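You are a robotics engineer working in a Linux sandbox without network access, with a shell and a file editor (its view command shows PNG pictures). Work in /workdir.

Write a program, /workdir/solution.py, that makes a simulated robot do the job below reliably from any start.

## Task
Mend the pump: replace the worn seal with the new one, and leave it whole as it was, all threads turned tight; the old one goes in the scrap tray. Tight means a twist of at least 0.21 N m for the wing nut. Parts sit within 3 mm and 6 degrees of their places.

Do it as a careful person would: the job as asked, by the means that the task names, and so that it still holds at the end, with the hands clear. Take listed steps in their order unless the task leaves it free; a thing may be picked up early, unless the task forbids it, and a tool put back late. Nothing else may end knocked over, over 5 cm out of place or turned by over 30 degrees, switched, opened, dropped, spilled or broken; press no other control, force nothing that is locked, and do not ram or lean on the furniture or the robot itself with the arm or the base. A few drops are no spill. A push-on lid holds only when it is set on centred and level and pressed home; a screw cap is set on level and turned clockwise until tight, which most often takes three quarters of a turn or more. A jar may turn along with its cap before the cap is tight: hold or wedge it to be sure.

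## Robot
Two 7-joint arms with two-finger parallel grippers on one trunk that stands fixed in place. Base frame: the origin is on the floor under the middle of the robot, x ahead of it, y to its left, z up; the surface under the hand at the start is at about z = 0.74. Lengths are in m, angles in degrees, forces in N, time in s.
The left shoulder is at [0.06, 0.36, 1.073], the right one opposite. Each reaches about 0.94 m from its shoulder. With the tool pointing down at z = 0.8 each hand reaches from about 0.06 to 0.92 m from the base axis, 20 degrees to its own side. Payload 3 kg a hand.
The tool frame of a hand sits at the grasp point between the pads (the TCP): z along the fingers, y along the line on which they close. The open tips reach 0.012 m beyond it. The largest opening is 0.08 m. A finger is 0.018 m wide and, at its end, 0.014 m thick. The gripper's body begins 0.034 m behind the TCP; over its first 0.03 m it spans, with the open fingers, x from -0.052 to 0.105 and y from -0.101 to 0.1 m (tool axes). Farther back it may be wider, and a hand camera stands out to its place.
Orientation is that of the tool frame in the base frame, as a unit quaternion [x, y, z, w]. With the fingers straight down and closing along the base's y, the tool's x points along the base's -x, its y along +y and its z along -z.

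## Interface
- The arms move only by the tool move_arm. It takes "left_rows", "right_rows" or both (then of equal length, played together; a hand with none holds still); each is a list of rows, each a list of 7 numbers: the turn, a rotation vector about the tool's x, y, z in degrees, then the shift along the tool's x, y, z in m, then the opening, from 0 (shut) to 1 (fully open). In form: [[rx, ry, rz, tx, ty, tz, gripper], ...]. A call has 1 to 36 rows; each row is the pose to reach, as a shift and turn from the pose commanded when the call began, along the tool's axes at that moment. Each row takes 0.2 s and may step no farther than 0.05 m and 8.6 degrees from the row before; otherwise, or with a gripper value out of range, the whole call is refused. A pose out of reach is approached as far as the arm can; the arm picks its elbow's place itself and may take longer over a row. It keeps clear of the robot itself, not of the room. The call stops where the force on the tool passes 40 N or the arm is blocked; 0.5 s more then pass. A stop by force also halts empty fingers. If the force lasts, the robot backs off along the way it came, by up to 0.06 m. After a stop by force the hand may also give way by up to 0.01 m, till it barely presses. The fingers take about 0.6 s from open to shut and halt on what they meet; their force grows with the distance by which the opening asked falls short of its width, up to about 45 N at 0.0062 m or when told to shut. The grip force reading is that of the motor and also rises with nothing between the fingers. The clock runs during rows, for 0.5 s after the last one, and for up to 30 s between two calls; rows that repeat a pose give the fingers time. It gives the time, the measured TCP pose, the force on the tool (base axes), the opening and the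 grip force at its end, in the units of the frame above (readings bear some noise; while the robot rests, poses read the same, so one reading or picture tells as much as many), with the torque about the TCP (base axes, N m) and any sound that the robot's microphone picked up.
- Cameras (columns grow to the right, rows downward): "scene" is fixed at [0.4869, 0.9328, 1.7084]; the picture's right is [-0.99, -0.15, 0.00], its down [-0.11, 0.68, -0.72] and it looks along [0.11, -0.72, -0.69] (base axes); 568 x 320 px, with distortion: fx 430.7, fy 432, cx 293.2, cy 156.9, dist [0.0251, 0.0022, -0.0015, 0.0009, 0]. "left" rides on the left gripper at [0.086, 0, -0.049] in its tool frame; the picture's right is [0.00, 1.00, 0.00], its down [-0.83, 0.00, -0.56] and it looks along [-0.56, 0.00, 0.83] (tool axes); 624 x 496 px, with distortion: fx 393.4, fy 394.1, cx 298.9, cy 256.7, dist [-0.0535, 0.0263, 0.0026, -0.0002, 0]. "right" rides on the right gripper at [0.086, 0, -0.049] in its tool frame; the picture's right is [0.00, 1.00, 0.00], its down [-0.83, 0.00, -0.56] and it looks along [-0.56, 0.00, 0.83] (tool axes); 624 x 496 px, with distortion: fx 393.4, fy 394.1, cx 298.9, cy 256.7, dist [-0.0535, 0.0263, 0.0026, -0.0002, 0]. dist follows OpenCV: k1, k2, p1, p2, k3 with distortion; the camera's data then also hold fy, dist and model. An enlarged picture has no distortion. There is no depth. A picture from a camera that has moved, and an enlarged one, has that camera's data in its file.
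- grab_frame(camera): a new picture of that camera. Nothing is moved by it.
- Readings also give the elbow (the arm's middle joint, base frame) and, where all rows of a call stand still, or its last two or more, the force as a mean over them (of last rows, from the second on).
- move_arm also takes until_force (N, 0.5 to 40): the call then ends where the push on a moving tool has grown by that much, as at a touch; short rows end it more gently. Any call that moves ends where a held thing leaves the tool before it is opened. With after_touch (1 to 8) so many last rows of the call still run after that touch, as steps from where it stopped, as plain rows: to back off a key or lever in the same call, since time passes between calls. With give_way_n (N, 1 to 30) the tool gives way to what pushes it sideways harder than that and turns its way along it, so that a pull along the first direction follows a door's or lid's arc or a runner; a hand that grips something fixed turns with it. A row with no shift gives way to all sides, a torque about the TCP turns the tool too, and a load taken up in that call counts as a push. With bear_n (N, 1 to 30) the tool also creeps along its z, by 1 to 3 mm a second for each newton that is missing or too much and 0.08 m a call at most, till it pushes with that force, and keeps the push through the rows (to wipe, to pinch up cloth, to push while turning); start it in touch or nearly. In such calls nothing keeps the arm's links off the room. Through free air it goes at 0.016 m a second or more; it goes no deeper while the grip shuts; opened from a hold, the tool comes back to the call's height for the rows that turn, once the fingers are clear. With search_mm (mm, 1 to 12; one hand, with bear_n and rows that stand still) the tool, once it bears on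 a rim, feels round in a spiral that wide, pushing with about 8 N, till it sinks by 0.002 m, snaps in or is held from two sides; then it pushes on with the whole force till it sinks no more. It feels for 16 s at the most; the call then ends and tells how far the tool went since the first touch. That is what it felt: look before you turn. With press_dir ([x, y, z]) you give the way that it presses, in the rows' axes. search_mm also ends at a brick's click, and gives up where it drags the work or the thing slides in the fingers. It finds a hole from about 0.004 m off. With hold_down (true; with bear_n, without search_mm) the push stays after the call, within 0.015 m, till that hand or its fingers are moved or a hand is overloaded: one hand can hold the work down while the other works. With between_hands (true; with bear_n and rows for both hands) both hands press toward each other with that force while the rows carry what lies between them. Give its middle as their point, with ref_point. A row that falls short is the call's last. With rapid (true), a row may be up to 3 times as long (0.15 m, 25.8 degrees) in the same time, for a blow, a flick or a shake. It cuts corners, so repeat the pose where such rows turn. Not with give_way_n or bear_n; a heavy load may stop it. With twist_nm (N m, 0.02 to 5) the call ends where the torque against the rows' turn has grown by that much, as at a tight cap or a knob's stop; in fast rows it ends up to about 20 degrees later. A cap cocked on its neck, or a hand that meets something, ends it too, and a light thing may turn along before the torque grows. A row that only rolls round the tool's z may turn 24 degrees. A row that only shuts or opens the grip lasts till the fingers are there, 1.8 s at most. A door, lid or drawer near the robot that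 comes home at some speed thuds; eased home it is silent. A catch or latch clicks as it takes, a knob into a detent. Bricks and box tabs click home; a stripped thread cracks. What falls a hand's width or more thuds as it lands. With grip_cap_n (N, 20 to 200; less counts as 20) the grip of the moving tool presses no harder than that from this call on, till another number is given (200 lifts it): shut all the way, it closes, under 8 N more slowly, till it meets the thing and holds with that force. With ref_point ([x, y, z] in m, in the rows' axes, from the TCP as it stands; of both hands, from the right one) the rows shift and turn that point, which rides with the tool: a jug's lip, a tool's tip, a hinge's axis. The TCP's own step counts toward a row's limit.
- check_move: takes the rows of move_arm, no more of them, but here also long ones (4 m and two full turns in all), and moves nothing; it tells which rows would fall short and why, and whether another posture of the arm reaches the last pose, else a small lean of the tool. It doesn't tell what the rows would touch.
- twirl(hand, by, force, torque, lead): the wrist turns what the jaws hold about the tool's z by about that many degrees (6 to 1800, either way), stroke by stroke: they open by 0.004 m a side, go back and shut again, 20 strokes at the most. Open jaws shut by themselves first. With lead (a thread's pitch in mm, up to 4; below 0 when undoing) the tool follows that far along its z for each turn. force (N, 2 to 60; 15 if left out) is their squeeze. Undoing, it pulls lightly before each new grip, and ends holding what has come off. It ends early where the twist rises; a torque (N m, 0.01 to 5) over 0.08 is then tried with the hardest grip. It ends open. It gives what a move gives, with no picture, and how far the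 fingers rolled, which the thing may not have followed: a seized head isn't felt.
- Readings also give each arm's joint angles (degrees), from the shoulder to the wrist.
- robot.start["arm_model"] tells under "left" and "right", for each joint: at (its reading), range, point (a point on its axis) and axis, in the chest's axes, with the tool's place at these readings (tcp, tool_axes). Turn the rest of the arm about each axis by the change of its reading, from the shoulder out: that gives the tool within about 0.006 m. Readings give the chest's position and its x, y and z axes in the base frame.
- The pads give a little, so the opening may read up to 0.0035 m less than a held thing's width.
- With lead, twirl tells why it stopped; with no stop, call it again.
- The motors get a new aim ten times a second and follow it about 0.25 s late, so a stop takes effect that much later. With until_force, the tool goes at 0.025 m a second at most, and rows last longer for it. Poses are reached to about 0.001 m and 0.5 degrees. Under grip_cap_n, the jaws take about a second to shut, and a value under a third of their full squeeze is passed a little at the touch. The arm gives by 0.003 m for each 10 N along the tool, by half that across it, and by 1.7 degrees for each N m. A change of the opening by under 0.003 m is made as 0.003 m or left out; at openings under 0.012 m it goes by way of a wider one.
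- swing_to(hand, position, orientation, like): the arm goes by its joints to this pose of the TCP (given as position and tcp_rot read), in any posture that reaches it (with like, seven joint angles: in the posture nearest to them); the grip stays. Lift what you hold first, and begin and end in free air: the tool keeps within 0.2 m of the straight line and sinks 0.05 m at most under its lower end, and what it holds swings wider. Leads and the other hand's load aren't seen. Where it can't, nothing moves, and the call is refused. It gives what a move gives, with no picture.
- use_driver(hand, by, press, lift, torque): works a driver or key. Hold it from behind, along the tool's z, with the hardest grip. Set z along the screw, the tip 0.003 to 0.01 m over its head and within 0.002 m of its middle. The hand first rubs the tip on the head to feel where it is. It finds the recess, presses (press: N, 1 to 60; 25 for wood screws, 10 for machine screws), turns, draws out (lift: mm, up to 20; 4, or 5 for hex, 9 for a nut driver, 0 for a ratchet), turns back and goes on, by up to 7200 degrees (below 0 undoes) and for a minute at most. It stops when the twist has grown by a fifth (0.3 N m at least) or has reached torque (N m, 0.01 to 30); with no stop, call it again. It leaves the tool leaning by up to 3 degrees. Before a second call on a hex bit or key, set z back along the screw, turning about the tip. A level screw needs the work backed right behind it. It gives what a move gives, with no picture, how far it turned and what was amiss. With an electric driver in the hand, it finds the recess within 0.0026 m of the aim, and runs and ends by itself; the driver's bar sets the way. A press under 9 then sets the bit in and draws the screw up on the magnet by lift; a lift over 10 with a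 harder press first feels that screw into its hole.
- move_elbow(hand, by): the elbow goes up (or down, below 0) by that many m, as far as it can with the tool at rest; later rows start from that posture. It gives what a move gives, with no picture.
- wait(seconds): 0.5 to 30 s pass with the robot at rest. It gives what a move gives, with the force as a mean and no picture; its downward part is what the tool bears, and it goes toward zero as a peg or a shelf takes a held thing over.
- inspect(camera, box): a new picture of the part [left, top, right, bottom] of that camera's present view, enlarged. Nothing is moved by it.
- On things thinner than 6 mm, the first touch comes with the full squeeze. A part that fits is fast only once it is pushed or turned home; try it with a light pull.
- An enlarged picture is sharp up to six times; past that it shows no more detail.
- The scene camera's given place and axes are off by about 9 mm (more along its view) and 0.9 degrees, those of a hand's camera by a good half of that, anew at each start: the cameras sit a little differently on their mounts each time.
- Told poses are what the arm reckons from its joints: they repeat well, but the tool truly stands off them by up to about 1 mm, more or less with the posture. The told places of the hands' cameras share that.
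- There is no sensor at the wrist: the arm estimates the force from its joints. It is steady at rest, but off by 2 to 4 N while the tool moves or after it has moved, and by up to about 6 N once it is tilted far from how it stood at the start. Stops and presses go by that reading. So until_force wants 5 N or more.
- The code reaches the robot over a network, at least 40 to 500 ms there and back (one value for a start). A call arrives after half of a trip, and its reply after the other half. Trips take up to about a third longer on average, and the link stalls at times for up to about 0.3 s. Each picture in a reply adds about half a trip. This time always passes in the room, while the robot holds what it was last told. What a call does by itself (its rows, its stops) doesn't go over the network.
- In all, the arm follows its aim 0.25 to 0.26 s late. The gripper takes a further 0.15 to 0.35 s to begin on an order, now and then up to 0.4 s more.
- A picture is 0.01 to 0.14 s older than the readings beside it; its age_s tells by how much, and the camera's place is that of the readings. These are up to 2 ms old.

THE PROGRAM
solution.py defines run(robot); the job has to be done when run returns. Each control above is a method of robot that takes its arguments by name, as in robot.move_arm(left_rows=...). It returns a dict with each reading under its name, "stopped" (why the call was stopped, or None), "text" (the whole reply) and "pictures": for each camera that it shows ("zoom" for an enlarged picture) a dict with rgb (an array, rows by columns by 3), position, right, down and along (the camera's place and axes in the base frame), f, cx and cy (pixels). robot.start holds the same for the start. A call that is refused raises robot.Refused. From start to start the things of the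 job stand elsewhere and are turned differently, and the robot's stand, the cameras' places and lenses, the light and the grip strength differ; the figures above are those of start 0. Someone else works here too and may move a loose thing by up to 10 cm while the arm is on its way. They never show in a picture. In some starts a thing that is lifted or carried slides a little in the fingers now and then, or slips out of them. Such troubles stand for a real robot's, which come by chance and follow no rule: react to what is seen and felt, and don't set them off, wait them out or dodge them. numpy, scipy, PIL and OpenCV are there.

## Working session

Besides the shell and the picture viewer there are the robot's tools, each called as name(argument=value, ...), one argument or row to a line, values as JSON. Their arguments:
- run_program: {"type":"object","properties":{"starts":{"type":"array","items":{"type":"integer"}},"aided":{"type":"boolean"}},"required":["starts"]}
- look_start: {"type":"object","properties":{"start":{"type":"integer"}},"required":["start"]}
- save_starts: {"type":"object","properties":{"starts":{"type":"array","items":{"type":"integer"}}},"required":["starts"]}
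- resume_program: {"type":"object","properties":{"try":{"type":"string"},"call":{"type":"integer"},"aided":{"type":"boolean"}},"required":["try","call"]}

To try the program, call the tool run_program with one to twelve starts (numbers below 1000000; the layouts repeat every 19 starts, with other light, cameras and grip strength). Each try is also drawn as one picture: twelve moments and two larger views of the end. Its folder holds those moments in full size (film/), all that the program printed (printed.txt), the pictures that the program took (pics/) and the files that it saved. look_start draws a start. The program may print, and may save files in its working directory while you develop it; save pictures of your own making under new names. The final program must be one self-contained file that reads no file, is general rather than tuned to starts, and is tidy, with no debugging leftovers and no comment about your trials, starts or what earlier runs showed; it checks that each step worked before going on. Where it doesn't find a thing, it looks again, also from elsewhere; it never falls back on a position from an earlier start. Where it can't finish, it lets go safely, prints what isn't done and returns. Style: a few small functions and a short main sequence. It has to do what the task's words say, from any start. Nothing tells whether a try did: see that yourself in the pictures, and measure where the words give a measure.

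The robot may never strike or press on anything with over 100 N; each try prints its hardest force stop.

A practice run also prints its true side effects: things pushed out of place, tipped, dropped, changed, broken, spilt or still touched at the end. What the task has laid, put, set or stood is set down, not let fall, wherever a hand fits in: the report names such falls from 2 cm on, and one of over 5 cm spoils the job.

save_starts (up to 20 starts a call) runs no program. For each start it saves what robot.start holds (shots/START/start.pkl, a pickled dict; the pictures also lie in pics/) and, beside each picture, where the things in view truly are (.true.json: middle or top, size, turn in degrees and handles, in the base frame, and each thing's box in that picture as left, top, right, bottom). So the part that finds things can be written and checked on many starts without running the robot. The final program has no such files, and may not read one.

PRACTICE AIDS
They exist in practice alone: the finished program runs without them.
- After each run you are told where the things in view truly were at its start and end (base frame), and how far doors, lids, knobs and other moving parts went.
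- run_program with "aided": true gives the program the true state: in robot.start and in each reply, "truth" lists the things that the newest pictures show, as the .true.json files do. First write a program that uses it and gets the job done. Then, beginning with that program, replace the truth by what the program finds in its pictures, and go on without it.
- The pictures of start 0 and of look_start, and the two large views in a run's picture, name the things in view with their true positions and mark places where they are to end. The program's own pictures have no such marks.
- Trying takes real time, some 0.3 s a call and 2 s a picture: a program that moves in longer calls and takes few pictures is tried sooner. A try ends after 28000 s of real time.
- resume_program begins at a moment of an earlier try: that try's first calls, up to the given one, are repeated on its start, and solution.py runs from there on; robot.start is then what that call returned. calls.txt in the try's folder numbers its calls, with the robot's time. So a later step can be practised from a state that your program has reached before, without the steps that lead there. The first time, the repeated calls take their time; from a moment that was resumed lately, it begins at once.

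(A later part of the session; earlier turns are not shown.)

```bash
cd /workdir/dev; cat p3_bench.py
```

```text
# The bench: where things are, and where a hand has room

class Bench:
    def __init__(self, robot):
        self.left, self.right = Arm(robot, 'left'), Arm(robot, 'right')
        self.things = make_things()
        self.pump = self.things['pump']
        self.height, self.wood, self.views, self.misses = 0.74, None, [], []

    def partner(self, arm):
        return self.right if arm is self.left else self.left

    def others(self, *but):
        but = (*but, self.left.load, self.right.load)
        return [thing for thing in self.things.values() if thing.pose is not None and thing not in but]

    def seat(self, part):
        return self.pump.pose @ part.seat

    def on_pump(self, part):
        """Whether a part is on its shaft or stud, at whatever height."""
        offset = between(self.seat(part), part.pose)
        return np.linalg.norm(offset[:2, 3]) < 0.004 and offset[2, 3] > -0.004 and tilt_of(offset) < 20

    def stands(self, thing):
        return tilt_of(thing.pose) < 1 and abs(thing.pose[2, 3] - self.height) < 0.001

    def room(self, arm, aim, opening, *but):
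        """The least distance from a hand and its load to the things, and from its body to the bench."""
        least = min(0.02, carry(tool_pose(aim), PALM.corners)[:, 2].min() - self.height)
        for a, b in product(arm.pieces(aim, opening), self.others(*but)):
            if b.distance(a.middle) - a.shape.radius < least and a.distance(b.middle) - b.shape.radius < least:
                least = min(least, *(d.distance(carry(c.pose, c.shape.skin)).min() for c, d in ((a, b), (b, a))))
        return least

    def raised(self, arm, aim, opening):
        """An aim, raised till the hand and its load pass over the bench and all things."""
        pieces = arm.pieces(aim, opening)
        lift = max(0, self.height + 0.015 - min(piece.bottom for piece in pieces))
        for a, b in product(pieces, self.others()):
            if np.linalg.norm((a.middle - b.middle)[:2]) < a.shape.radius + b.shape.radius + 0.02:
                for c, d, way in ((a, b, 0.4), (b, a, -0.4)):
                    points = carry(between(d.pose, c.pose), c.shape.skin)
                    lift = max(lift, 0.4 * d.shape.passage(points, way * d.pose[2:3, :3], 0.01).max())
        return shifted(aim, z=lift)

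    def travel(self, arm, aim, opening=None):
        """Go to an aim over whatever is in the way: an empty hand high, a load low and gently."""
        other = self.partner(arm)
        if aim is not arm.home and np.abs(other.aim - other.home).max() > 0.01:
            self.travel(other, other.home)
        if aim is not arm.home and not arm.load and abs(arm.read('joint angles')[2]) > 45:
            self.travel(arm, arm.home)  # the upper arm has twisted by and by
            arm.settle(arm.home, arm.robot.start[f'{arm.side}_joint angles'])
        gap = max(arm.read('finger_gap'), opening or 0)
        path = np.array([arm.aim, *line(arm.aim, aim, 0.025 if arm.load else 0.04)])
        path[:, 2] = self.height + arm.load.grip + 0.025 if arm.load else np.maximum(path[:, 2], self.height + 0.08)
        heights = np.pad([self.raised(arm, place, gap)[2] for place in path], 1, mode='edge')
        path[:, 2] = np.max([heights[:-2], heights[1:-1], heights[2:]], axis=0)
        arm.go(*path, aim, opening=opening, step=0.025 if arm.load else 0.048)

    def sight(self, arm, thing, span=0.008):
        """Whether a thing shows near where it is thought to be. If so, its pose is brought up to date."""
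        seen, pose = spot(arm.look(thing.middle, thing.shape.radius + span, self.others(thing)), thing, span)
        if seen > SEEN:
            thing.pose = pose
        return seen > SEEN


# Looking for a thing that has fallen or was moved

def resting_places(bench, thing, span):
    """Where within span a thing may have come to rest, on the bench or on other things, the nearest first."""
    level = (*thing.pose[:2, 3], bench.height) + grid(span, 0.006)
    places = [level]
    for other in bench.others(thing):
        near = level[np.linalg.norm((level - other.middle)[:, :2], axis=1) < other.shape.radius]
        for top in other.shape.tops:
            above = near + (0, 0, other.pose[2, 3] + top - bench.height)
            places.append(above[other.distance(above - (0, 0, 0.001)) < thing.shape.radius - 0.011])
    places = np.vstack(places)
    places = places[places[:, 0] > 0.28]
    for other in bench.others(thing):
        places = places[other.distance(places + (0, 0, 0.004)) > 0.002]
    if thing.seat is not None:
        places = np.vstack([places, carry(bench.seat(thing), box((0,), (0,), np.arange(0, 0.04, 0.003)))])
    return places[np.argsort(np.linalg.norm((places - thing.middle)[:, :2], axis=1))]


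def lookout(bench, arm, thing, side, height):
    """Bring a hand to where its camera looks at a thing from one side, or as near to that as it gets."""
    yaw = side * arm.sign
    aim = np.array([*carry(upright(*thing.middle[:2], bench.height, yaw), (0.05 - height / 2, 0, height)), 0, 0, yaw])
    while not arm.reaches(aim) or bench.room(arm, aim, 0.08) < 0.02:
        aim[:3] += 0.05 * (arm.home[:3] - aim[:3])
    bench.travel(arm, aim, 0.08)


def scan(bench, arm, thing, span, askew):
    """Look closely at each spot in view that is not bare wood. Gives the likeliest finds with their pictures."""
    shape, others, finds = thing.shape, bench.others(thing), []
    view, places, step = arm.look(blockers=others), resting_places(bench, thing, span), shape.radius / 14
    big = shape.radius > 0.04
    places = places[view.tinted(replace(thing, pose=np.eye(4)), bench.wood, places) if big
                    else view.busy(places + shape.middle)]
    places = places[view.shows(places[:, None] + ring(0.007, shape.middle[2] * 2, sides=4)).sum(axis=1) > 1]
    while len(places):
        near = np.linalg.norm(places - places[0], axis=1) < 0.04
        middle, tile, places = places[near].mean(axis=0), places[near], places[~near]
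        view = arm.look(middle + shape.middle, 0.03 + shape.radius, others)
        shifts = (tile[:, None] - middle + grid(0.0022, step)).reshape(-1, 3)
        _, pose = best_pose(view, shape, [frame(middle) @ pose for pose in thing.attitudes(askew)], shifts, step)
        score, pose = climb([view], shape, pose)
        finds.append((score, replace(thing, pose=pose), view))
    return [find[1:] for find in sorted(finds, key=lambda find: -find[0])[:4] if find[0] > 0.3]


def confirm(bench, arm, thing, find, view, side):
    """Check a find from another side, also for which end is up. If it holds, the thing gets its pose."""
    lookout(bench, arm, find, side, 0.19)
    views = [view, arm.look(find.middle, find.shape.radius + 0.015, bench.others(thing))]
    ends = [find.pose, find.pose @ frame((0, 0, 2 * find.shape.middle[2]), (180, 0, 0))]
    ends = [triangulate(views, replace(find, pose=pose), 0.012, find.shape.radius / 12, range(6)) for pose in ends]
    find = max((replace(find, pose=climb(views, find.shape, pose)[1]) for pose in ends),
               key=lambda each: evidence(views, each))
    if (agreement(views, find) < SEEN or min(agreement([each], find) for each in views) < SEEN - 0.1
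            or find.bottom < bench.height - 0.004 or any(other.encloses(find) for other in bench.others(thing))
            or thing.tint and not any(each.tinted(find, bench.wood) for each in views)):
        return False
    level = tilt_of(find.pose) < 8 and abs(find.pose[2, 3] - bench.height) < 0.002
    thing.pose = upright(*find.pose[:2, 3], bench.height, yaw_of(find.pose)) if level else find.pose
    return True


def hunt(bench, thing):
    """Look for a thing from all sides: near where it was last, lying askew, farther off, and all over the bench."""
    sides, ways = (0, -90, 75, -180), ((0.12, False), (0.12, True), (0.3, False))
    order = sorted(product(range(4), range(3)), key=lambda pair: pair[0] + 1.2 * pair[1])
    looks = [(thing.pose, sides[side], *ways[way]) for side, way in order]
    spread = [upright(x, bench.pump.pose[1, 3] + y) for x, y in product((0.42, 0.7), (-0.5, -0.25, 0, 0.25))]
    looks += [(centre, side, 0.16, False) for side in sides[:2] for centre in spread]
    for centre, side, span, askew in looks:
        arm, thing.pose = bench.left if centre[1, 3] > -0.1 else bench.right, centre
        lookout(bench, arm, thing, side, 0.25)
        for find, view in scan(bench, arm, thing, span, askew):
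            for other_side in sorted(sides, key=lambda each: abs(each - side))[1:3]:
                if confirm(bench, arm, thing, find, view, other_side):
                    return
    raise Lost(f'the {thing.name} is nowhere to be seen')


# Picking up and setting down. Ways of doing so have a cost; one by which a thing is left lying costs this much:

LYING = 400
LEANS = (-25, -12, 0, 10, 20, 30, 40, 50)

# The leans at which a hand can let go of a thing, each with the level that the bench may then have at most
STANCES = [(leaning(0, lean), min(-dip(lean) - 0.001, carry(leaning(0, lean), PALM.corners)[:, 2].min() - 0.003))
           for lean in (*LEANS, 60, 70, 80)]


def cheapest(bench, choices, *but):
    """Of choices of cost, arm, aim and opening, the cheapest that is in reach, has room and has not failed before."""
    fine, least = [], np.inf
    for cost, arm, aim, opening in sorted(choices, key=lambda choice: choice[0]):
        if cost < least and arm.reaches(aim) and arm.reaches(backed(aim, HOVER)):
            rooms = np.array([bench.room(arm, backed(aim, back), opening, *but) for back in (0, 0.01, 0.03, HOVER)])
            cost += 4000 * np.maximum(0, 0.012 - rooms).sum()
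            cost += 100 * sum(np.all(np.abs(aim - miss) < (0.01, 0.01, 0.005, 12, 12, 25)) for miss in bench.misses)
            if np.all(rooms > (-0.001, -0.001, 0.001, 0.001)) and cost < least:  # the last stretch is gone by touch
                fine, least = [arm, aim, opening], cost
    return fine


def releases(thing, hold):
    """Tool poses at which to let go of a thing at the origin, each with its cost.

    It should stand, or tip onto its foot, or else lie on its side and not on its head, and it should not fall far.
    """
    for tool, floor in STANCES:
        held = replace(thing, pose=tool @ hold)
        tilt, fall = tilt_of(held.pose), max(0, held.bottom - floor)
        cost = 3 * tilt if tilt < thing.rights else LYING * (1 + (tilt > 120)) + 3 * abs(tilt - 88)
        yield cost + 5000 * fall, upright(*-held.pose[:2, 3], fall - held.bottom) @ tool


def grasps(thing):
    """Tool poses at which the fingers can shut on a thing, each with its cost and the opening that it needs.

    They take it about its middle or, at a cost and where it does not taper, by its top.
    """
    tilt, corners = tilt_of(thing.pose), carry(thing.pose, thing.shape.corners)
    lying = 40 < tilt < 140
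    yaw = np.degrees(np.arctan2(thing.pose[1, 2], thing.pose[0, 2])) if lying else yaw_of(thing.pose)
    deep = (*thing.middle[:2], max(thing.bottom + 0.002, thing.middle[2] - TIP))
    if tilt < 40:
        deep = carry(thing.pose, (0, 0, thing.grip - 0.008)) - (0, 0, TIP - 0.008)
    top = corners[corners[:, 2] > corners[:, 2].max() - 0.008]
    shallow = (*(top.min(axis=0) + top.max(axis=0))[:2] / 2, top[:, 2].max() - 0.008)
    for tips, turn, lean in product((deep, shallow), range(0, 360, 15), LEANS):
        tool = frame(tips) @ upright(z=dip(lean)) @ leaning(yaw + turn, lean)
        hold, (x, y, z) = between(tool, thing.pose), carry(np.linalg.inv(tool), corners).T
        pinched, width, below = (2 * np.abs(y[(z < TIP + more) & (np.abs(x) < 0.012 + more)]).max(initial=0)
                                 for more in (-0.003, 0, 0.003))
        if tips is deep or below < pinched + 0.002:
            cost = 40 * (lean != 0) + 80 * (tips is shallow) + min(cost for cost, _ in releases(thing, hold))
            cost += 2 * tilt_of(hold @ DOWN) * (tilt < 40) + 200 * (turn % 180 > 0) * (lying or thing.shape is NUT)
            for risk, play in ((0, 0.009), (60, 0.004)):
                yield cost + risk, tool, max(width, thing.width * (tips is deep)) + play


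def choose_grasp(bench, thing, first):
    """An arm, the first if it can, with an aim and opening at which it sees a thing and takes it best."""
    choices, others, top = [], bench.others(thing), thing.middle + ring(0.006, thing.shape.middle[2], sides=4)
    for arm, (cost, tool, opening) in product((first, bench.partner(first)), grasps(thing)):
        aim, eye = arm.aim_for(tool), carry(tool, arm.lens.eye() - (0, 0, HOVER))
        if arm.reaches(aim) and opening < 0.08 and all(other.hides(top, eye).sum() < 2 for other in others):
            choices.append((cost + abs(aim[5] + 20 * arm.sign) / 10 + 150 * (arm is not first), arm, aim, opening))
    choice = cheapest(bench, choices, thing)
    if not choice:
        raise Trouble(f'no hand can get at the {thing.name}')
    return choice


def take(bench, thing, arm, aim, opening):
    """Look at a thing from just short of an aim, and shut the fingers on it. Tells whether they hold it as usual."""
    hold = between(tool_pose(aim), thing.pose)
    bench.misses.append(aim)
    bench.travel(arm, backed(aim, HOVER), opening)
    if not bench.sight(arm, thing):
        raise Trouble(f'the {thing.name} is not where it was')
    aim = aim_of(thing.pose @ np.linalg.inv(hold), aim[5])
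    arm.settle(backed(aim, 0.022))
    gap = arm.grip(0) if arm.lower(aim) or arm.aim[2] < aim[2] + 0.002 else 0
    usual = abs(gap - thing.width) < 0.002
    if not usual and (gap < 0.0015 or bench.on_pump(thing)):
        arm.let_go(thing)
        raise Trouble(f'the fingers missed the {thing.name}')
    arm.load, arm.hold, arm.least_gap = thing, hold, 0.6 * min(gap, thing.width)
    bench.misses.clear()
    return usual


def free_places(bench, arm, then):
    """Places on bare bench with room all round and in an arm's reach: first the near ones with a free way there."""
    shape, places = arm.load.shape, bench.pump.pose[:3, 3] + grid(0.3, 0.02)
    for other in bench.others():
        tall = max(*other.shape.tops, *shape.tops) > 0.04
        places = places[other.distance(places + (0, 0, 0.003)) > (0.085 if tall else 0.035) + shape.radius]
    costs = np.linalg.norm(places[:, :2] - (max(0.52, arm.aim[0] - 0.1), arm.aim[1]), axis=1)
    for other in bench.others(bench.pump):
        ways = np.linspace(arm.aim[:2], places[:, :2], 20) - other.middle[:2]
        costs += 0.1 * (np.linalg.norm(ways, axis=2).min(axis=0) < min(other.shape.radius, 0.07) + shape.radius)
    for place in places[np.argsort(costs)]:
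        rim = place + ring(shape.radius + 0.02, 0)
        tints = (sample(view.log, view.project(rim)) - bench.wood for view in bench.views if view.shows(rim).all())
        reached = (then.reaches(np.array([*place + spare, 0, 0, 0])) for spare in ((0.03, 0, 0.015), (-0.04, 0, 0.1)))
        if all(reached) and any(np.quantile(np.ptp(tint, axis=1), 0.9) < 0.3 for tint in tints):
            yield place


def landings(arm):
    """Aims at which to let go of a load at the origin, with their costs. If it lies, it should point ahead."""
    for (cost, tool), turn in product(releases(arm.load, arm.hold), range(-180, 81, 20)):
        tool = upright(yaw=turn * arm.sign) @ tool
        yield cost + abs(turn + 20) / 10 + 50 * (1 - (tool @ arm.hold)[0, 2]) * (cost >= LYING), arm.aim_for(tool)


def set_down(bench, arm, places, *but):
    """Carry a load to the first of some places that the hand can get to, leave it there and see how it rests."""
    thing, options = arm.load, list(landings(arm))
    opening = arm.read('finger_gap') + thing.play
    for limit, place in product((LYING, 2 * LYING, np.inf), islice(places, 60)):
        choices = [(cost, arm, shifted(aim, *place), opening) for cost, aim in options if cost < limit]
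        choice = cheapest(bench, choices, *but)
        if choice:
            break
    else:
        raise Trouble(f'there is no place for the {thing.name}')
    aim = choice[1]
    bench.travel(arm, shifted(aim, z=0.018))
    landed = arm.lower(shifted(aim, z=-0.0005), 14 if thing.shape is COVER else 7)
    pose = arm.pose() @ arm.hold
    thing.pose = upright(*pose[:2, 3], place[2], yaw_of(pose))
    landed = tilt_of(pose) < 8 and (landed or arm.aim[2] < aim[2] + 0.005)
    arm.let_go(thing)
    if not (landed and bench.sight(arm, thing)):
        hunt(bench, thing)


def park(bench, arm, then):
    set_down(bench, arm, free_places(bench, arm, then))


def pick(bench, thing, first):
    """Lift a thing from wherever it is. Gives the arm, and whether it holds the thing squarely."""
    arm, aim, opening = choose_grasp(bench, thing, first)
    square = take(bench, thing, arm, aim, opening) and bench.stands(thing) and np.abs(aim[3:5]).max() < 1
    arm.go(backed(arm.aim, 0.025), step=0.015)
    return arm, square


def fetch(bench, arm, thing, squarely=True):
    """Get a thing into a hand. If it has toppled, or is hard to get at, it is first stood on bare bench."""
    for _ in range(8):
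        taker, square = pick(bench, thing, arm)
        if taker is arm and (square or not squarely):
            return
        park(bench, taker, arm)
    raise Trouble(f'the {thing.name} cannot be taken as needed')
```

```bash
cd /workdir; sed -n 1,260p runs/061_start499/log.txt | cut -c1-230 | sed -n 70,215p
```

```text
  72 213s l unscrew<remove n23 [0.6037 0.1635 0.8334] [-0.1 -0.1 65.3] F [1.3, 0.9, -0.6] Tz -0.12 gap 0.0112  
  73 220s l unscrew<remove n23 [0.6035 0.163  0.8338] [-0.1  0.1 65.3] F [-1.1, -1.2, 0.0] Tz -0.05 gap 0.0112  
  74 226s l unscrew<remove n23 [0.6037 0.1636 0.8338] [-0.1  0.1 65.3] F [0.5, 0.6, 0.2] Tz -0.01 gap 0.0112  
  75 232s l unscrew<remove n23 [0.6032 0.1633 0.835 ] [ 0.   0.  65.3] F [1.6, 0.6, 1.5] Tz 0.0 gap 0.0112  
  76 238s l unscrew<remove n23 [0.6031 0.163  0.8357] [-0.4 -0.1 65.3] F [0.8, -2.7, 0.7] Tz -0.05 gap 0.0112  
  77 245s l unscrew<remove n23 [0.6037 0.1636 0.8353] [-0.2  0.1 65. ] F [0.8, -0.6, -1.9] Tz -0.02 gap 0.0112  
  78 251s l unscrew<remove n23 [0.6033 0.1635 0.8371] [-0.  -0.2 64.8] F [1.8, -1.7, 1.4] Tz -0.01 gap 0.0112  
  79 258s l unscrew<remove n23 [0.6033 0.163  0.8363] [-0.1  0.1 65.3] F [-0.9, -2.9, 0.7] Tz -0.12 gap 0.0112  
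  80 264s l unscrew<remove n23 [0.6038 0.1636 0.8375] [-0.  -0.2 65.3] F [-0.5, 0.8, 0.3] Tz 0.0 gap 0.0112  
  81 270s l unscrew<remove n23 [0.6037 0.1635 0.8373] [-0.  -0.2 65.1] F [0.0, 0.0, 0.5] Tz -0.12 gap 0.0112  
  82 277s l comes_along<unscrew n24 [0.603  0.164  0.8429] [-0.1 -0.1 65. ] F [0.1, -0.4, 0.1] Tz -0.02 gap 0.0112  
inject wing nut 2 at row 0 of 17 [0.561 0.144 0.822] 
  84 280s l travel<set_down n17 [0.5605 0.1443 0.8221] [-0.1 -0.  42.1] F [-0.3, 0.0, 1.1] Tz 0.0 gap 0.0  injected
  85 281s l grip<let_go n2 [0.5605 0.1443 0.8221] [-0.1 -0.  42.1] F [-0.6, -0.1, 1.2] Tz -0.03 gap 0.0158  
  86 283s l let_go<travel n3 [0.5604 0.1445 0.8713] [-0.1 -0.  42.2] F [0.2, 0.2, 0.2] Tz -0.01 gap 0.0158  
Trying again: the wing nut 2 left the fingers
  86 hunt wing nut 2 from [0.5605 0.1443 0.8081] yaw -137.9 tilt 0
  87 286s l travel<travel n13 [0.36   0.4189 1.0802] [0.2 0.  0.2] F [1.1, -0.1, -0.3] Tz -0.03 gap 0.0158  
  88 287s l settle<travel n2 [0.3601 0.4189 1.0803] [0.2 0.  0.2] F [1.0, 0.0, -0.2] Tz -0.04 gap 0.0158  
  89 swing err [ 0.1  0.2 -0.1] 
  90 298s l travel<lookout n11 [0.4849 0.1439 0.9894] [ 0.1  0.1 -0.1] F [1.0, -0.3, 1.4] Tz 0.0 gap 0.0799  
    125 scan wing nut 2 span 0.12  tiles 34: 0.73 [0.445  0.2487 0.7439] yaw 160.2 tilt 0; 0.67 [0.6737 0.2093 0.8203] yaw -90.7 tilt 0; 0.65 [0.6094 0.1646 0.8186] yaw -140.1 tilt 2; 0.42 [0.5069 0.1474 0.7586] yaw 175.7 tilt 88;
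  126 368s l travel<lookout n14 [0.4328 0.2055 0.9299] [-0.2 -0.1 74.9] F [1.0, -1.0, 1.2] Tz -0.19 gap 0.0799  
    127 confirm wing nut 2 [0.4452 0.2494 0.7417] yaw 160.1 tilt 0 [0.73 0.77] TRUE [0.445, 0.25, 0.748] yaw -20.0 tilt 0
    127 confirm wing nut 2 [0.4452 0.2494 0.7503] yaw 158.5 tilt 178 [0.43 0.36] TRUE [0.445, 0.25, 0.748] yaw -20.0 tilt 0
found wing nut 2 [445. 249. 748.] tilt 0 in 41 calls TRUE [0.445, 0.25, 0.748] yaw -20.0 tilt 0
  128 381s l travel<unscrew n36 [0.6627 0.2099 0.8855] [   0.2    0.1 -166.4] F [-0.6, 0.2, -0.6] Tz -0.01 gap 0.0166  
  129 382s l travel<unscrew n4 [0.6762 0.2099 0.8819] [   0.2    0.1 -180.1] F [0.3, -1.0, 1.0] Tz 0.04 gap 0.0166  
    130 spot wing nut 3 span 0.008 agree 0.83 [0.6762 0.2098 0.8179] yaw -90.0 tilt 0 moved [ 0.1 -0.2  0. ] TRUE [0.676, 0.21, 0.826] yaw -90.0 tilt 0
  131 387s l travel<take n16 [0.676  0.2097 0.8822] [ -0.2   0.  -90.1] F [0.4, 0.8, 0.4] Tz -0.18 gap 0.0166  
    132 spot wing nut 3 span 0.008 agree 0.64 [0.6761 0.2101 0.8179] yaw -89.8 tilt 0 moved [-0.1  0.2  0. ] TRUE [0.676, 0.21, 0.826] yaw -90.0 tilt 0
  133 389s l settle<take n2 [0.676  0.2098 0.8537] [ -0.2  -0.  -89.7] F [0.2, 0.0, 0.9] Tz -0.07 gap 0.0166  
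  134 swing err [-0.1 -0.2 -0.2] 
  135 393s l lower<take n9 [0.6763 0.2107 0.8319] [ -0.2  -0.  -89.7] F [-0.5, -0.2, 0.5] Tz -0.05 gap 0.0166  
  136 394s l grip<take n2 [0.6762 0.2107 0.832 ] [ -0.2  -0.  -89.7] F [-0.8, 0.1, 0.7] Tz 0.02 gap 0.0112  
  137 396s l unscrew<remove n5 [0.6753 0.2101 0.8321] [-0.1 -0.2  0.3] F [-2.0, -0.1, 1.2] Tz 0.02 gap 0.0112  
  138 402s l unscrew<remove n23 [0.6762 0.2098 0.8327] [-0.1 -0.2  0.1] F [-0.5, -0.9, -0.4] Tz -0.1 gap 0.0112  
  139 408s l unscrew<remove n23 [0.6761 0.2098 0.8327] [-0.  -0.3 -0.1] F [-0.4, 0.2, 0.0] Tz -0.03 gap 0.0112  
  140 415s l unscrew<remove n23 [0.676  0.2099 0.8344] [0.  0.  0.2] F [-0.2, -0.1, 2.5] Tz 0.04 gap 0.0112  
  141 422s l unscrew<remove n23 [0.6759 0.2099 0.8336] [ 0.  -0.1  0.2] F [0.0, -1.3, 0.5] Tz -0.02 gap 0.0112  
  142 428s l unscrew<remove n23 [0.6765 0.2099 0.8342] [ 0.  -0.2  0.1] F [0.9, -0.3, -0.5] Tz -0.09 gap 0.0112  
  143 434s l unscrew<remove n23 [0.6766 0.2101 0.8353] [-0.1 -0.2  0.2] F [0.2, -0.4, -0.5] Tz -0.03 gap 0.0112  
  144 440s l unscrew<remove n23 [0.6764 0.2101 0.8354] [0.  0.  0.2] F [0.3, 0.5, 1.4] Tz -0.09 gap 0.0112  
  145 447s l unscrew<remove n23 [0.6771 0.2101 0.8358] [ 0.  -0.3  0.3] F [4.1, -1.2, -1.3] Tz -0.06 gap 0.0112  
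  146 453s l unscrew<remove n23 [0.6763 0.2102 0.8368] [-0.   0.1  0.2] F [-0.3, 1.0, -0.9] Tz 0.02 gap 0.0112  
  147 459s l unscrew<remove n23 [0.6764 0.2102 0.837 ] [0.  0.  0.1] F [1.7, 0.2, -0.5] Tz -0.07 gap 0.0112  
  148 465s l unscrew<remove n23 [0.6767 0.21   0.8376] [-0.1 -0.3  0.3] F [1.1, -2.0, 0.2] Tz -0.15 gap 0.0112  
  149 472s l comes_along<unscrew n24 [0.6761 0.2102 0.8427] [-0.3 -0.   0.1] F [0.2, -0.6, -0.9] Tz -0.05 gap 0.0112  
  150 475s l travel<set_down n15 [0.6053 0.3902 0.7718] [ -0.1   0.1 -19.9] F [0.1, -0.1, 1.1] Tz -0.17 gap 0.0112  
  151 478s l lower<set_down n8 [0.605  0.3902 0.7535] [ -0.1   0.1 -19.9] F [-0.2, 0.0, 2.4] Tz -0.11 gap 0.0112  
  152 479s l grip<let_go n2 [0.605  0.3902 0.7535] [ -0.1   0.1 -19.9] F [0.2, 0.0, 1.1] Tz -0.1 gap 0.0173  
  153 480s l let_go<set_down n3 [0.6047 0.3902 0.803 ] [  0.    0.1 -19.9] F [1.2, -0.6, -0.5] Tz -0.18 gap 0.0173  
    154 spot wing nut 3 span 0.008 agree 0.58 [0.605  0.3904 0.7399] yaw -19.9 tilt 0 moved [0.1 0.2 0. ] TRUE [0.605, 0.39, 0.748] yaw -20.0 tilt 0
  155 484s l travel<take n9 [0.6251 0.21   0.8919] [  0.    0.1 -19.9] F [-0.3, 0.5, -1.4] Tz 0.07 gap 0.0443  
    156 spot casing span 0.008 agree 0.58 [0.6252 0.21   0.7919] yaw 0.1 tilt 0 moved [ 0.1 -0.1  0. ] TRUE [0.626, 0.21, 0.823] yaw -90.0 tilt 0
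  157 486s l settle<take n2 [0.6247 0.2102 0.8638] [ -0.1   0.1 -19.9] F [1.0, 0.2, -0.4] Tz -0.05 gap 0.0443  
  158 swing err [-0.4  0.1  0.1] 
  159 489s l lower<take n9 [0.6254 0.2105 0.8416] [  0.    0.1 -19.9] F [0.9, 0.3, 0.8] Tz -0.01 gap 0.0443  
  160 491s l grip<take n2 [0.6252 0.2105 0.8417] [  0.    0.1 -19.8] F [-0.8, -0.7, 2.1] Tz 0.05 gap 0.0324  
  161 493s l lift<pull_off n13 [0.6234 0.2096 0.8488] [  1.4  -0.5 -19.1] F [2.2, -0.6, -5.9] Tz -0.1 gap 0.0324  stopped in row 8 (left hand): the force on the tool passed its limit at 50 N (the readings are from after the 
  162 495s l grip<let_go n2 [0.6234 0.2098 0.8473] [  1.6  -0.4 -19.2] F [0.3, -0.4, 0.2] Tz -0.17 gap 0.0446  
  163 496s l let_go<lift n3 [0.6228 0.2079 0.898 ] [  1.6  -0.4 -19.2] F [1.5, -0.2, -0.5] Tz -0.1 gap 0.0446  
Trying again: the casing is stuck
  163 hunt casing from [0.6252 0.21   0.7919] yaw 0.1 tilt 0
  164 498s l travel<lookout n6 [0.5507 0.2099 0.9894] [ 0.1 -0.1 -0.3] F [-0.2, -0.2, -0.4] Tz -0.14 gap 0.0799  
    186 scan casing span 0.12  tiles 21: 0.58 [0.6252 0.2108 0.7922] yaw -0.4 tilt 0;
  187 516s l travel<lookout n14 [0.6141 0.1668 0.9289] [ 0.1  0.1 74.9] F [-0.1, 1.1, 1.3] Tz -0.01 gap 0.0799  
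    188 confirm casing [0.6257 0.2107 0.7915] yaw -0.6 tilt 0 [0.59 0.63] TRUE [0.626, 0.21, 0.823] yaw -90.0 tilt 0
    188 confirm casing [0.6275 0.2055 0.8429] yaw -1.5 tilt 174 [0.01 0.04] TRUE [0.626, 0.21, 0.823] yaw -90.0 tilt 0
found casing [626. 211. 822.] tilt 0 in 25 calls TRUE [0.626, 0.21, 0.823] yaw -90.0 tilt 0
  189 524s l travel<take n17 [0.6253 0.2104 0.8907] [  0.2   0.1 -20. ] F [0.0, 0.2, 0.9] Tz -0.07 gap 0.0439  
    190 spot casing span 0.008 agree 0.53 [0.626  0.2102 0.7914] yaw -0.7 tilt 0 moved [ 0.3 -0.5  0. ] TRUE [0.626, 0.21, 0.823] yaw -90.0 tilt 0
  191 526s l settle<take n2 [0.6258 0.2103 0.8625] [  0.2   0.1 -20. ] F [0.4, 0.5, -0.1] Tz -0.18 gap 0.0439  
  192 swing err [-0.4 -0.   0.2] 
  193 529s l lower<take n9 [0.626  0.2107 0.8417] [  0.2   0.1 -20. ] F [-0.4, 0.4, 0.5] Tz 0.01 gap 0.0439  
  194 531s l grip<take n2 [0.6258 0.2103 0.8417] [  0.    0.2 -19.9] F [0.4, -0.6, 0.7] Tz 0.04 gap 0.0324  
  195 533s l lift<pull_off n14 [0.6238 0.2097 0.849 ] [  1.3  -0.1 -19.3] F [2.0, 1.5, -5.9] Tz -0.04 gap 0.0324  stopped in row 8 (left hand): the force on the tool passed its limit at 42 N (the readings are from after the 
  196 535s l grip<let_go n2 [0.6239 0.2096 0.8485] [  1.3  -0.1 -19.5] F [-0.1, 0.2, -0.3] Tz -0.02 gap 0.0446  
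  197 536s l let_go<lift n3 [0.6227 0.2088 0.9   ] [  1.3  -0.1 -19.3] F [1.1, -0.5, 0.4] Tz -0.1 gap 0.0446  
Trying again: the casing is stuck
  197 hunt casing from [0.626  0.2102 0.7914] yaw -0.7 tilt 0
  198 538s l travel<lookout n6 [0.5506 0.2101 0.9907] [ 0.2 -0.3 -0.1] F [1.2, 0.7, -0.1] Tz -0.13 gap 0.0796  
    221 scan casing span 0.12  tiles 22: 0.57 [0.6248 0.2102 0.7923] yaw -0.3 tilt 1;
  222 560s l travel<lookout n14 [0.613  0.1665 0.9309] [ 0.3 -0.2 74.7] F [-0.6, 0.4, 1.0] Tz -0.1 gap 0.0796  
    223 confirm casing [0.6247 0.2102 0.7919] yaw -0.5 tilt 0 [0.57 0.64] TRUE [0.625, 0.21, 0.823] yaw -90.0 tilt 0
    223 confirm casing [0.6265 0.2049 0.846 ] yaw -5.5 tilt 173 [0.02 0.05] TRUE [0.625, 0.21, 0.823] yaw -90.0 tilt 0
found casing [625. 210. 823.] tilt 0 in 26 calls TRUE [0.625, 0.21, 0.823] yaw -90.0 tilt 0
  224 569s l travel<take n17 [0.6235 0.2105 0.8925] [  0.    0.  -20.1] F [0.3, -0.7, 0.0] Tz -0.03 gap 0.0446  
    225 spot casing span 0.008 agree 0.57 [0.6246 0.2105 0.7919] yaw -0.4 tilt 0 moved [-0.2  0.4  0. ] TRUE [0.625, 0.21, 0.823] yaw -90.0 tilt 0
  226 571s l settle<take n2 [0.6234 0.2105 0.865 ] [  0.    0.1 -20.1] F [-0.4, 0.1, -0.5] Tz -0.17 gap 0.0446  
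  227 swing err [-0.2  0.7  0.2] 
  228 575s l lower<take n9 [0.6243 0.2106 0.8423] [  0.1  -0.  -20.1] F [0.5, -0.1, 0.3] Tz -0.05 gap 0.0446  
  229 577s l grip<take n2 [0.6244 0.2103 0.8421] [  0.   0. -20.] F [-1.6, 0.0, 2.7] Tz -0.06 gap 0.0324  
  230 579s l lift<pull_off n14 [0.6232 0.2101 0.8473] [  1.3  -0.5 -19.5] F [2.5, -1.1, -5.1] Tz -0.2 gap 0.0324  stopped in row 9 (left hand): the force on the tool passed its limit at 49 N (the readings are from after the 
  231 581s l grip<let_go n2 [0.6234 0.2106 0.846 ] [  1.1  -0.3 -19.5] F [0.4, -0.2, -0.1] Tz -0.26 gap 0.0446  
  232 582s l let_go<lift n3 [0.6233 0.2082 0.8971] [  1.1  -0.3 -19.5] F [0.3, -0.8, -0.9] Tz -0.15 gap 0.0446  
Trying again: the casing is stuck
  232 hunt casing from [0.6246 0.2105 0.7919] yaw -0.4 tilt 0
  233 584s l travel<lookout n6 [0.551  0.2098 0.9901] [ 0.3  0.2 -0.2] F [1.1, -0.2, -0.5] Tz -0.17 gap 0.0796  
    257 scan casing span 0.12  tiles 23: 0.58 [0.6256 0.2106 0.7924] yaw -0.2 tilt 0;
  258 606s l travel<lookout n14 [0.6147 0.1665 0.9297] [-0.2  0.  75.1] F [1.0, -1.0, 0.1] Tz -0.05 gap 0.0796  
    259 confirm casing [0.6254 0.2106 0.7923] yaw -0.3 tilt 0 [0.57 0.62] TRUE [0.626, 0.211, 0.823] yaw -90.0 tilt 0
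    259 confirm casing [0.6272 0.2047 0.8459] yaw -6.4 tilt 173 [0.03 0.03] TRUE [0.626, 0.211, 0.823] yaw -90.0 tilt 0
found casing [626. 211. 823.] tilt 0 in 27 calls TRUE [0.626, 0.211, 0.823] yaw -90.0 tilt 0
  260 615s l travel<take n17 [0.6254 0.2101 0.8916] [  0.2   0.2 -19.8] F [0.4, -0.2, 0.3] Tz -0.06 gap 0.0446  
    261 spot casing span 0.008 agree 0.56 [0.6251 0.2107 0.7922] yaw -0.0 tilt 0 moved [-0.3  0.3  0. ] TRUE [0.626, 0.211, 0.823] yaw -90.0 tilt 0
  262 617s l settle<take n2 [0.625  0.2103 0.8637] [  0.2   0.2 -19.8] F [0.8, 0.3, 1.1] Tz -0.05 gap 0.0446  
  263 swing err [ 0.1 -0.7 -0.3] 
  264 620s l lower<take n9 [0.625  0.2106 0.8421] [  0.2   0.2 -19.8] F [1.2, 0.0, 0.7] Tz 0.03 gap 0.0446  
  265 622s l grip<take n2 [0.6247 0.2105 0.842 ] [  0.2   0.2 -19.8] F [0.0, -0.1, 2.5] Tz -0.04 gap 0.0324  
  266 625s l lift<pull_off n13 [0.6234 0.2106 0.8447] [  0.8  -0.5 -19.3] F [1.6, -0.6, -5.6] Tz -0.08 gap 0.0324  stopped in row 8 (left hand): the force on the tool passed its limit at 46 N (the readings are from after the 
  267 627s l grip<let_go n2 [0.6239 0.2105 0.8434] [  0.8  -0.1 -19.3] F [0.8, 0.0, 0.3] Tz -0.11 gap 0.0446  
  268 628s l let_go<lift n3 [0.6226 0.2094 0.8939] [  1.1  -0.5 -19.5] F [-0.3, -1.6, 0.1] Tz -0.09 gap 0.0446  
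Trying again: the casing is stuck
  268 hunt casing from [0.6251 0.2107 0.7922] yaw -0.0 tilt 0
  269 630s l travel<lookout n6 [0.5505 0.2103 0.9896] [ 0.2 -0.1  0.3] F [1.0, 0.0, 0.7] Tz -0.04 gap 0.0799  
    291 scan casing span 0.12  tiles 21: 0.59 [0.6255 0.2104 0.7923] yaw -0.2 tilt 0;
  292 652s l travel<lookout n14 [0.6143 0.1665 0.9297] [ 0.3  0.  74.9] F [0.7, 0.7, 1.2] Tz -0.04 gap 0.0799  
    293 confirm casing [0.6252 0.2104 0.7923] yaw -0.3 tilt 0 [0.57 0.63] TRUE [0.626, 0.211, 0.823] yaw -90.0 tilt 0
    293 confirm casing [0.6267 0.2044 0.8455] yaw -5.0 tilt 175 [0.03 0.05] TRUE [0.626, 0.211, 0.823] yaw -90.0 tilt 0
found casing [626. 210. 823.] tilt 0 in 25 calls TRUE [0.626, 0.211, 0.823] yaw -90.0 tilt 0
  294 661s l travel<take n17 [0.6249 0.2097 0.8919] [  0.2  -0.2 -19.8] F [0.7, -0.2, 0.3] Tz -0.09 gap 0.0439  
    295 spot casing span 0.008 agree 0.55 [0.6249 0.211  0.7923] yaw -0.0 tilt 0 moved [-0.3  0.7  0. ] TRUE [0.626, 0.211, 0.823] yaw -90.0 tilt 0
  296 664s l settle<take n2 [0.6242 0.2105 0.8641] [  0.2  -0.2 -19.8] F [0.6, 0.3, -1.3] Tz -0.04 gap 0.0439  
  297 swing err [0.5 0.2 0.1] 
  298 667s l lower<take n9 [0.6249 0.2113 0.8422] [  0.2  -0.2 -19.8] F [0.7, 0.9, 0.4] Tz -0.05 gap 0.0439  
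  299 669s l grip<take n2 [0.6246 0.2106 0.8422] [  0.1  -0.  -19.7] F [-0.8, 0.2, 0.3] Tz -0.14 gap 0.0324  
  300 671s l lift<pull_off n13 [0.6231 0.2103 0.8485] [  0.8  -0.6 -18.9] F [2.1, -0.5, -5.9] Tz -0.1 gap 0.0324  stopped in row 8 (left hand): the force on the tool passed its limit at 47 N (the readings are from after the 
  301 673s l grip<let_go n2 [0.6235 0.2103 0.8468] [  1.   -0.5 -18.9] F [-0.1, 0.1, -0.2] Tz -0.14 gap 0.0443  
  302 674s l let_go<lift n3 [0.6222 0.2091 0.8981] [  0.9  -0.6 -18.9] F [-0.6, 0.3, -0.9] Tz -0.09 gap 0.0443  
Trying again: the casing is stuck
  302 hunt casing from [0.6249 0.211  0.7923] yaw -0.0 tilt 0
  303 676s l travel<lookout n6 [0.5509 0.2106 0.9893] [ 0.2 -0.1  0. ] F [1.0, -0.5, -0.6] Tz -0.2 gap 0.0799  
    326 scan casing span 0.12  tiles 22: 0.60 [0.6255 0.2102 0.792 ] yaw -0.5 tilt 1;
  327 699s l travel<lookout n14 [0.6142 0.1666 0.9288] [ 0.2  0.1 74.9] F [0.8, 0.7, 0.1] Tz -0.05 gap 0.0799  
    328 confirm casing [0.6252 0.2103 0.7922] yaw -0.7 tilt 0 [0.58 0.64] TRUE [0.626, 0.21, 0.823] yaw -91.0 tilt 0
    328 confirm casing [0.6274 0.2042 0.8429] yaw -6.5 tilt 174 [0.03 0.04] TRUE [0.626, 0.21, 0.823] yaw -91.0 tilt 0
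found casing [626. 210. 823.] tilt 0 in 26 calls TRUE [0.626, 0.21, 0.823] yaw -91.0 tilt 0
  329 708s l travel<take n17 [0.6255 0.21   0.892 ] [  0.3  -0.2 -20.1] F [0.6, 0.5, 1.1] Tz 0.02 gap 0.0439  
    330 spot casing span 0.008 agree 0.57 [0.6254 0.2104 0.7921] yaw -0.5 tilt 0 moved [0.2 0.2 0. ] TRUE [0.626, 0.21, 0.823] yaw -91.0 tilt 0
  331 710s l settle<take n2 [0.625  0.2105 0.8637] [  0.3  -0.2 -20.1] F [0.4, 1.1, 0.7] Tz -0.11 gap 0.0439  
  332 swing err [-0.2 -0.2 -0.3] 
  333 714s l lower<take n9 [0.6254 0.2108 0.8422] [  0.3  -0.2 -20.1] F [0.7, 0.9, 0.9] Tz -0.09 gap 0.0439  
  334 716s l grip<take n2 [0.6251 0.2106 0.8415] [  0.    0.  -20.1] F [0.4, 0.7, 0.9] Tz 0.0 gap 0.0328  
  335 718s l lift<pull_off n13 [0.6231 0.2098 0.8484] [  1.2  -0.6 -19.3] F [0.7, 1.4, -6.3] Tz -0.08 gap 0.0324  stopped in row 8 (left hand): the force on the tool passed its limit at 48 N (the readings are from after the 
  336 720s l grip<let_go n2 [0.6234 0.2102 0.8464] [  1.2  -0.4 -19.3] F [0.6, 1.9, -0.4] Tz -0.13 gap 0.0446  
```

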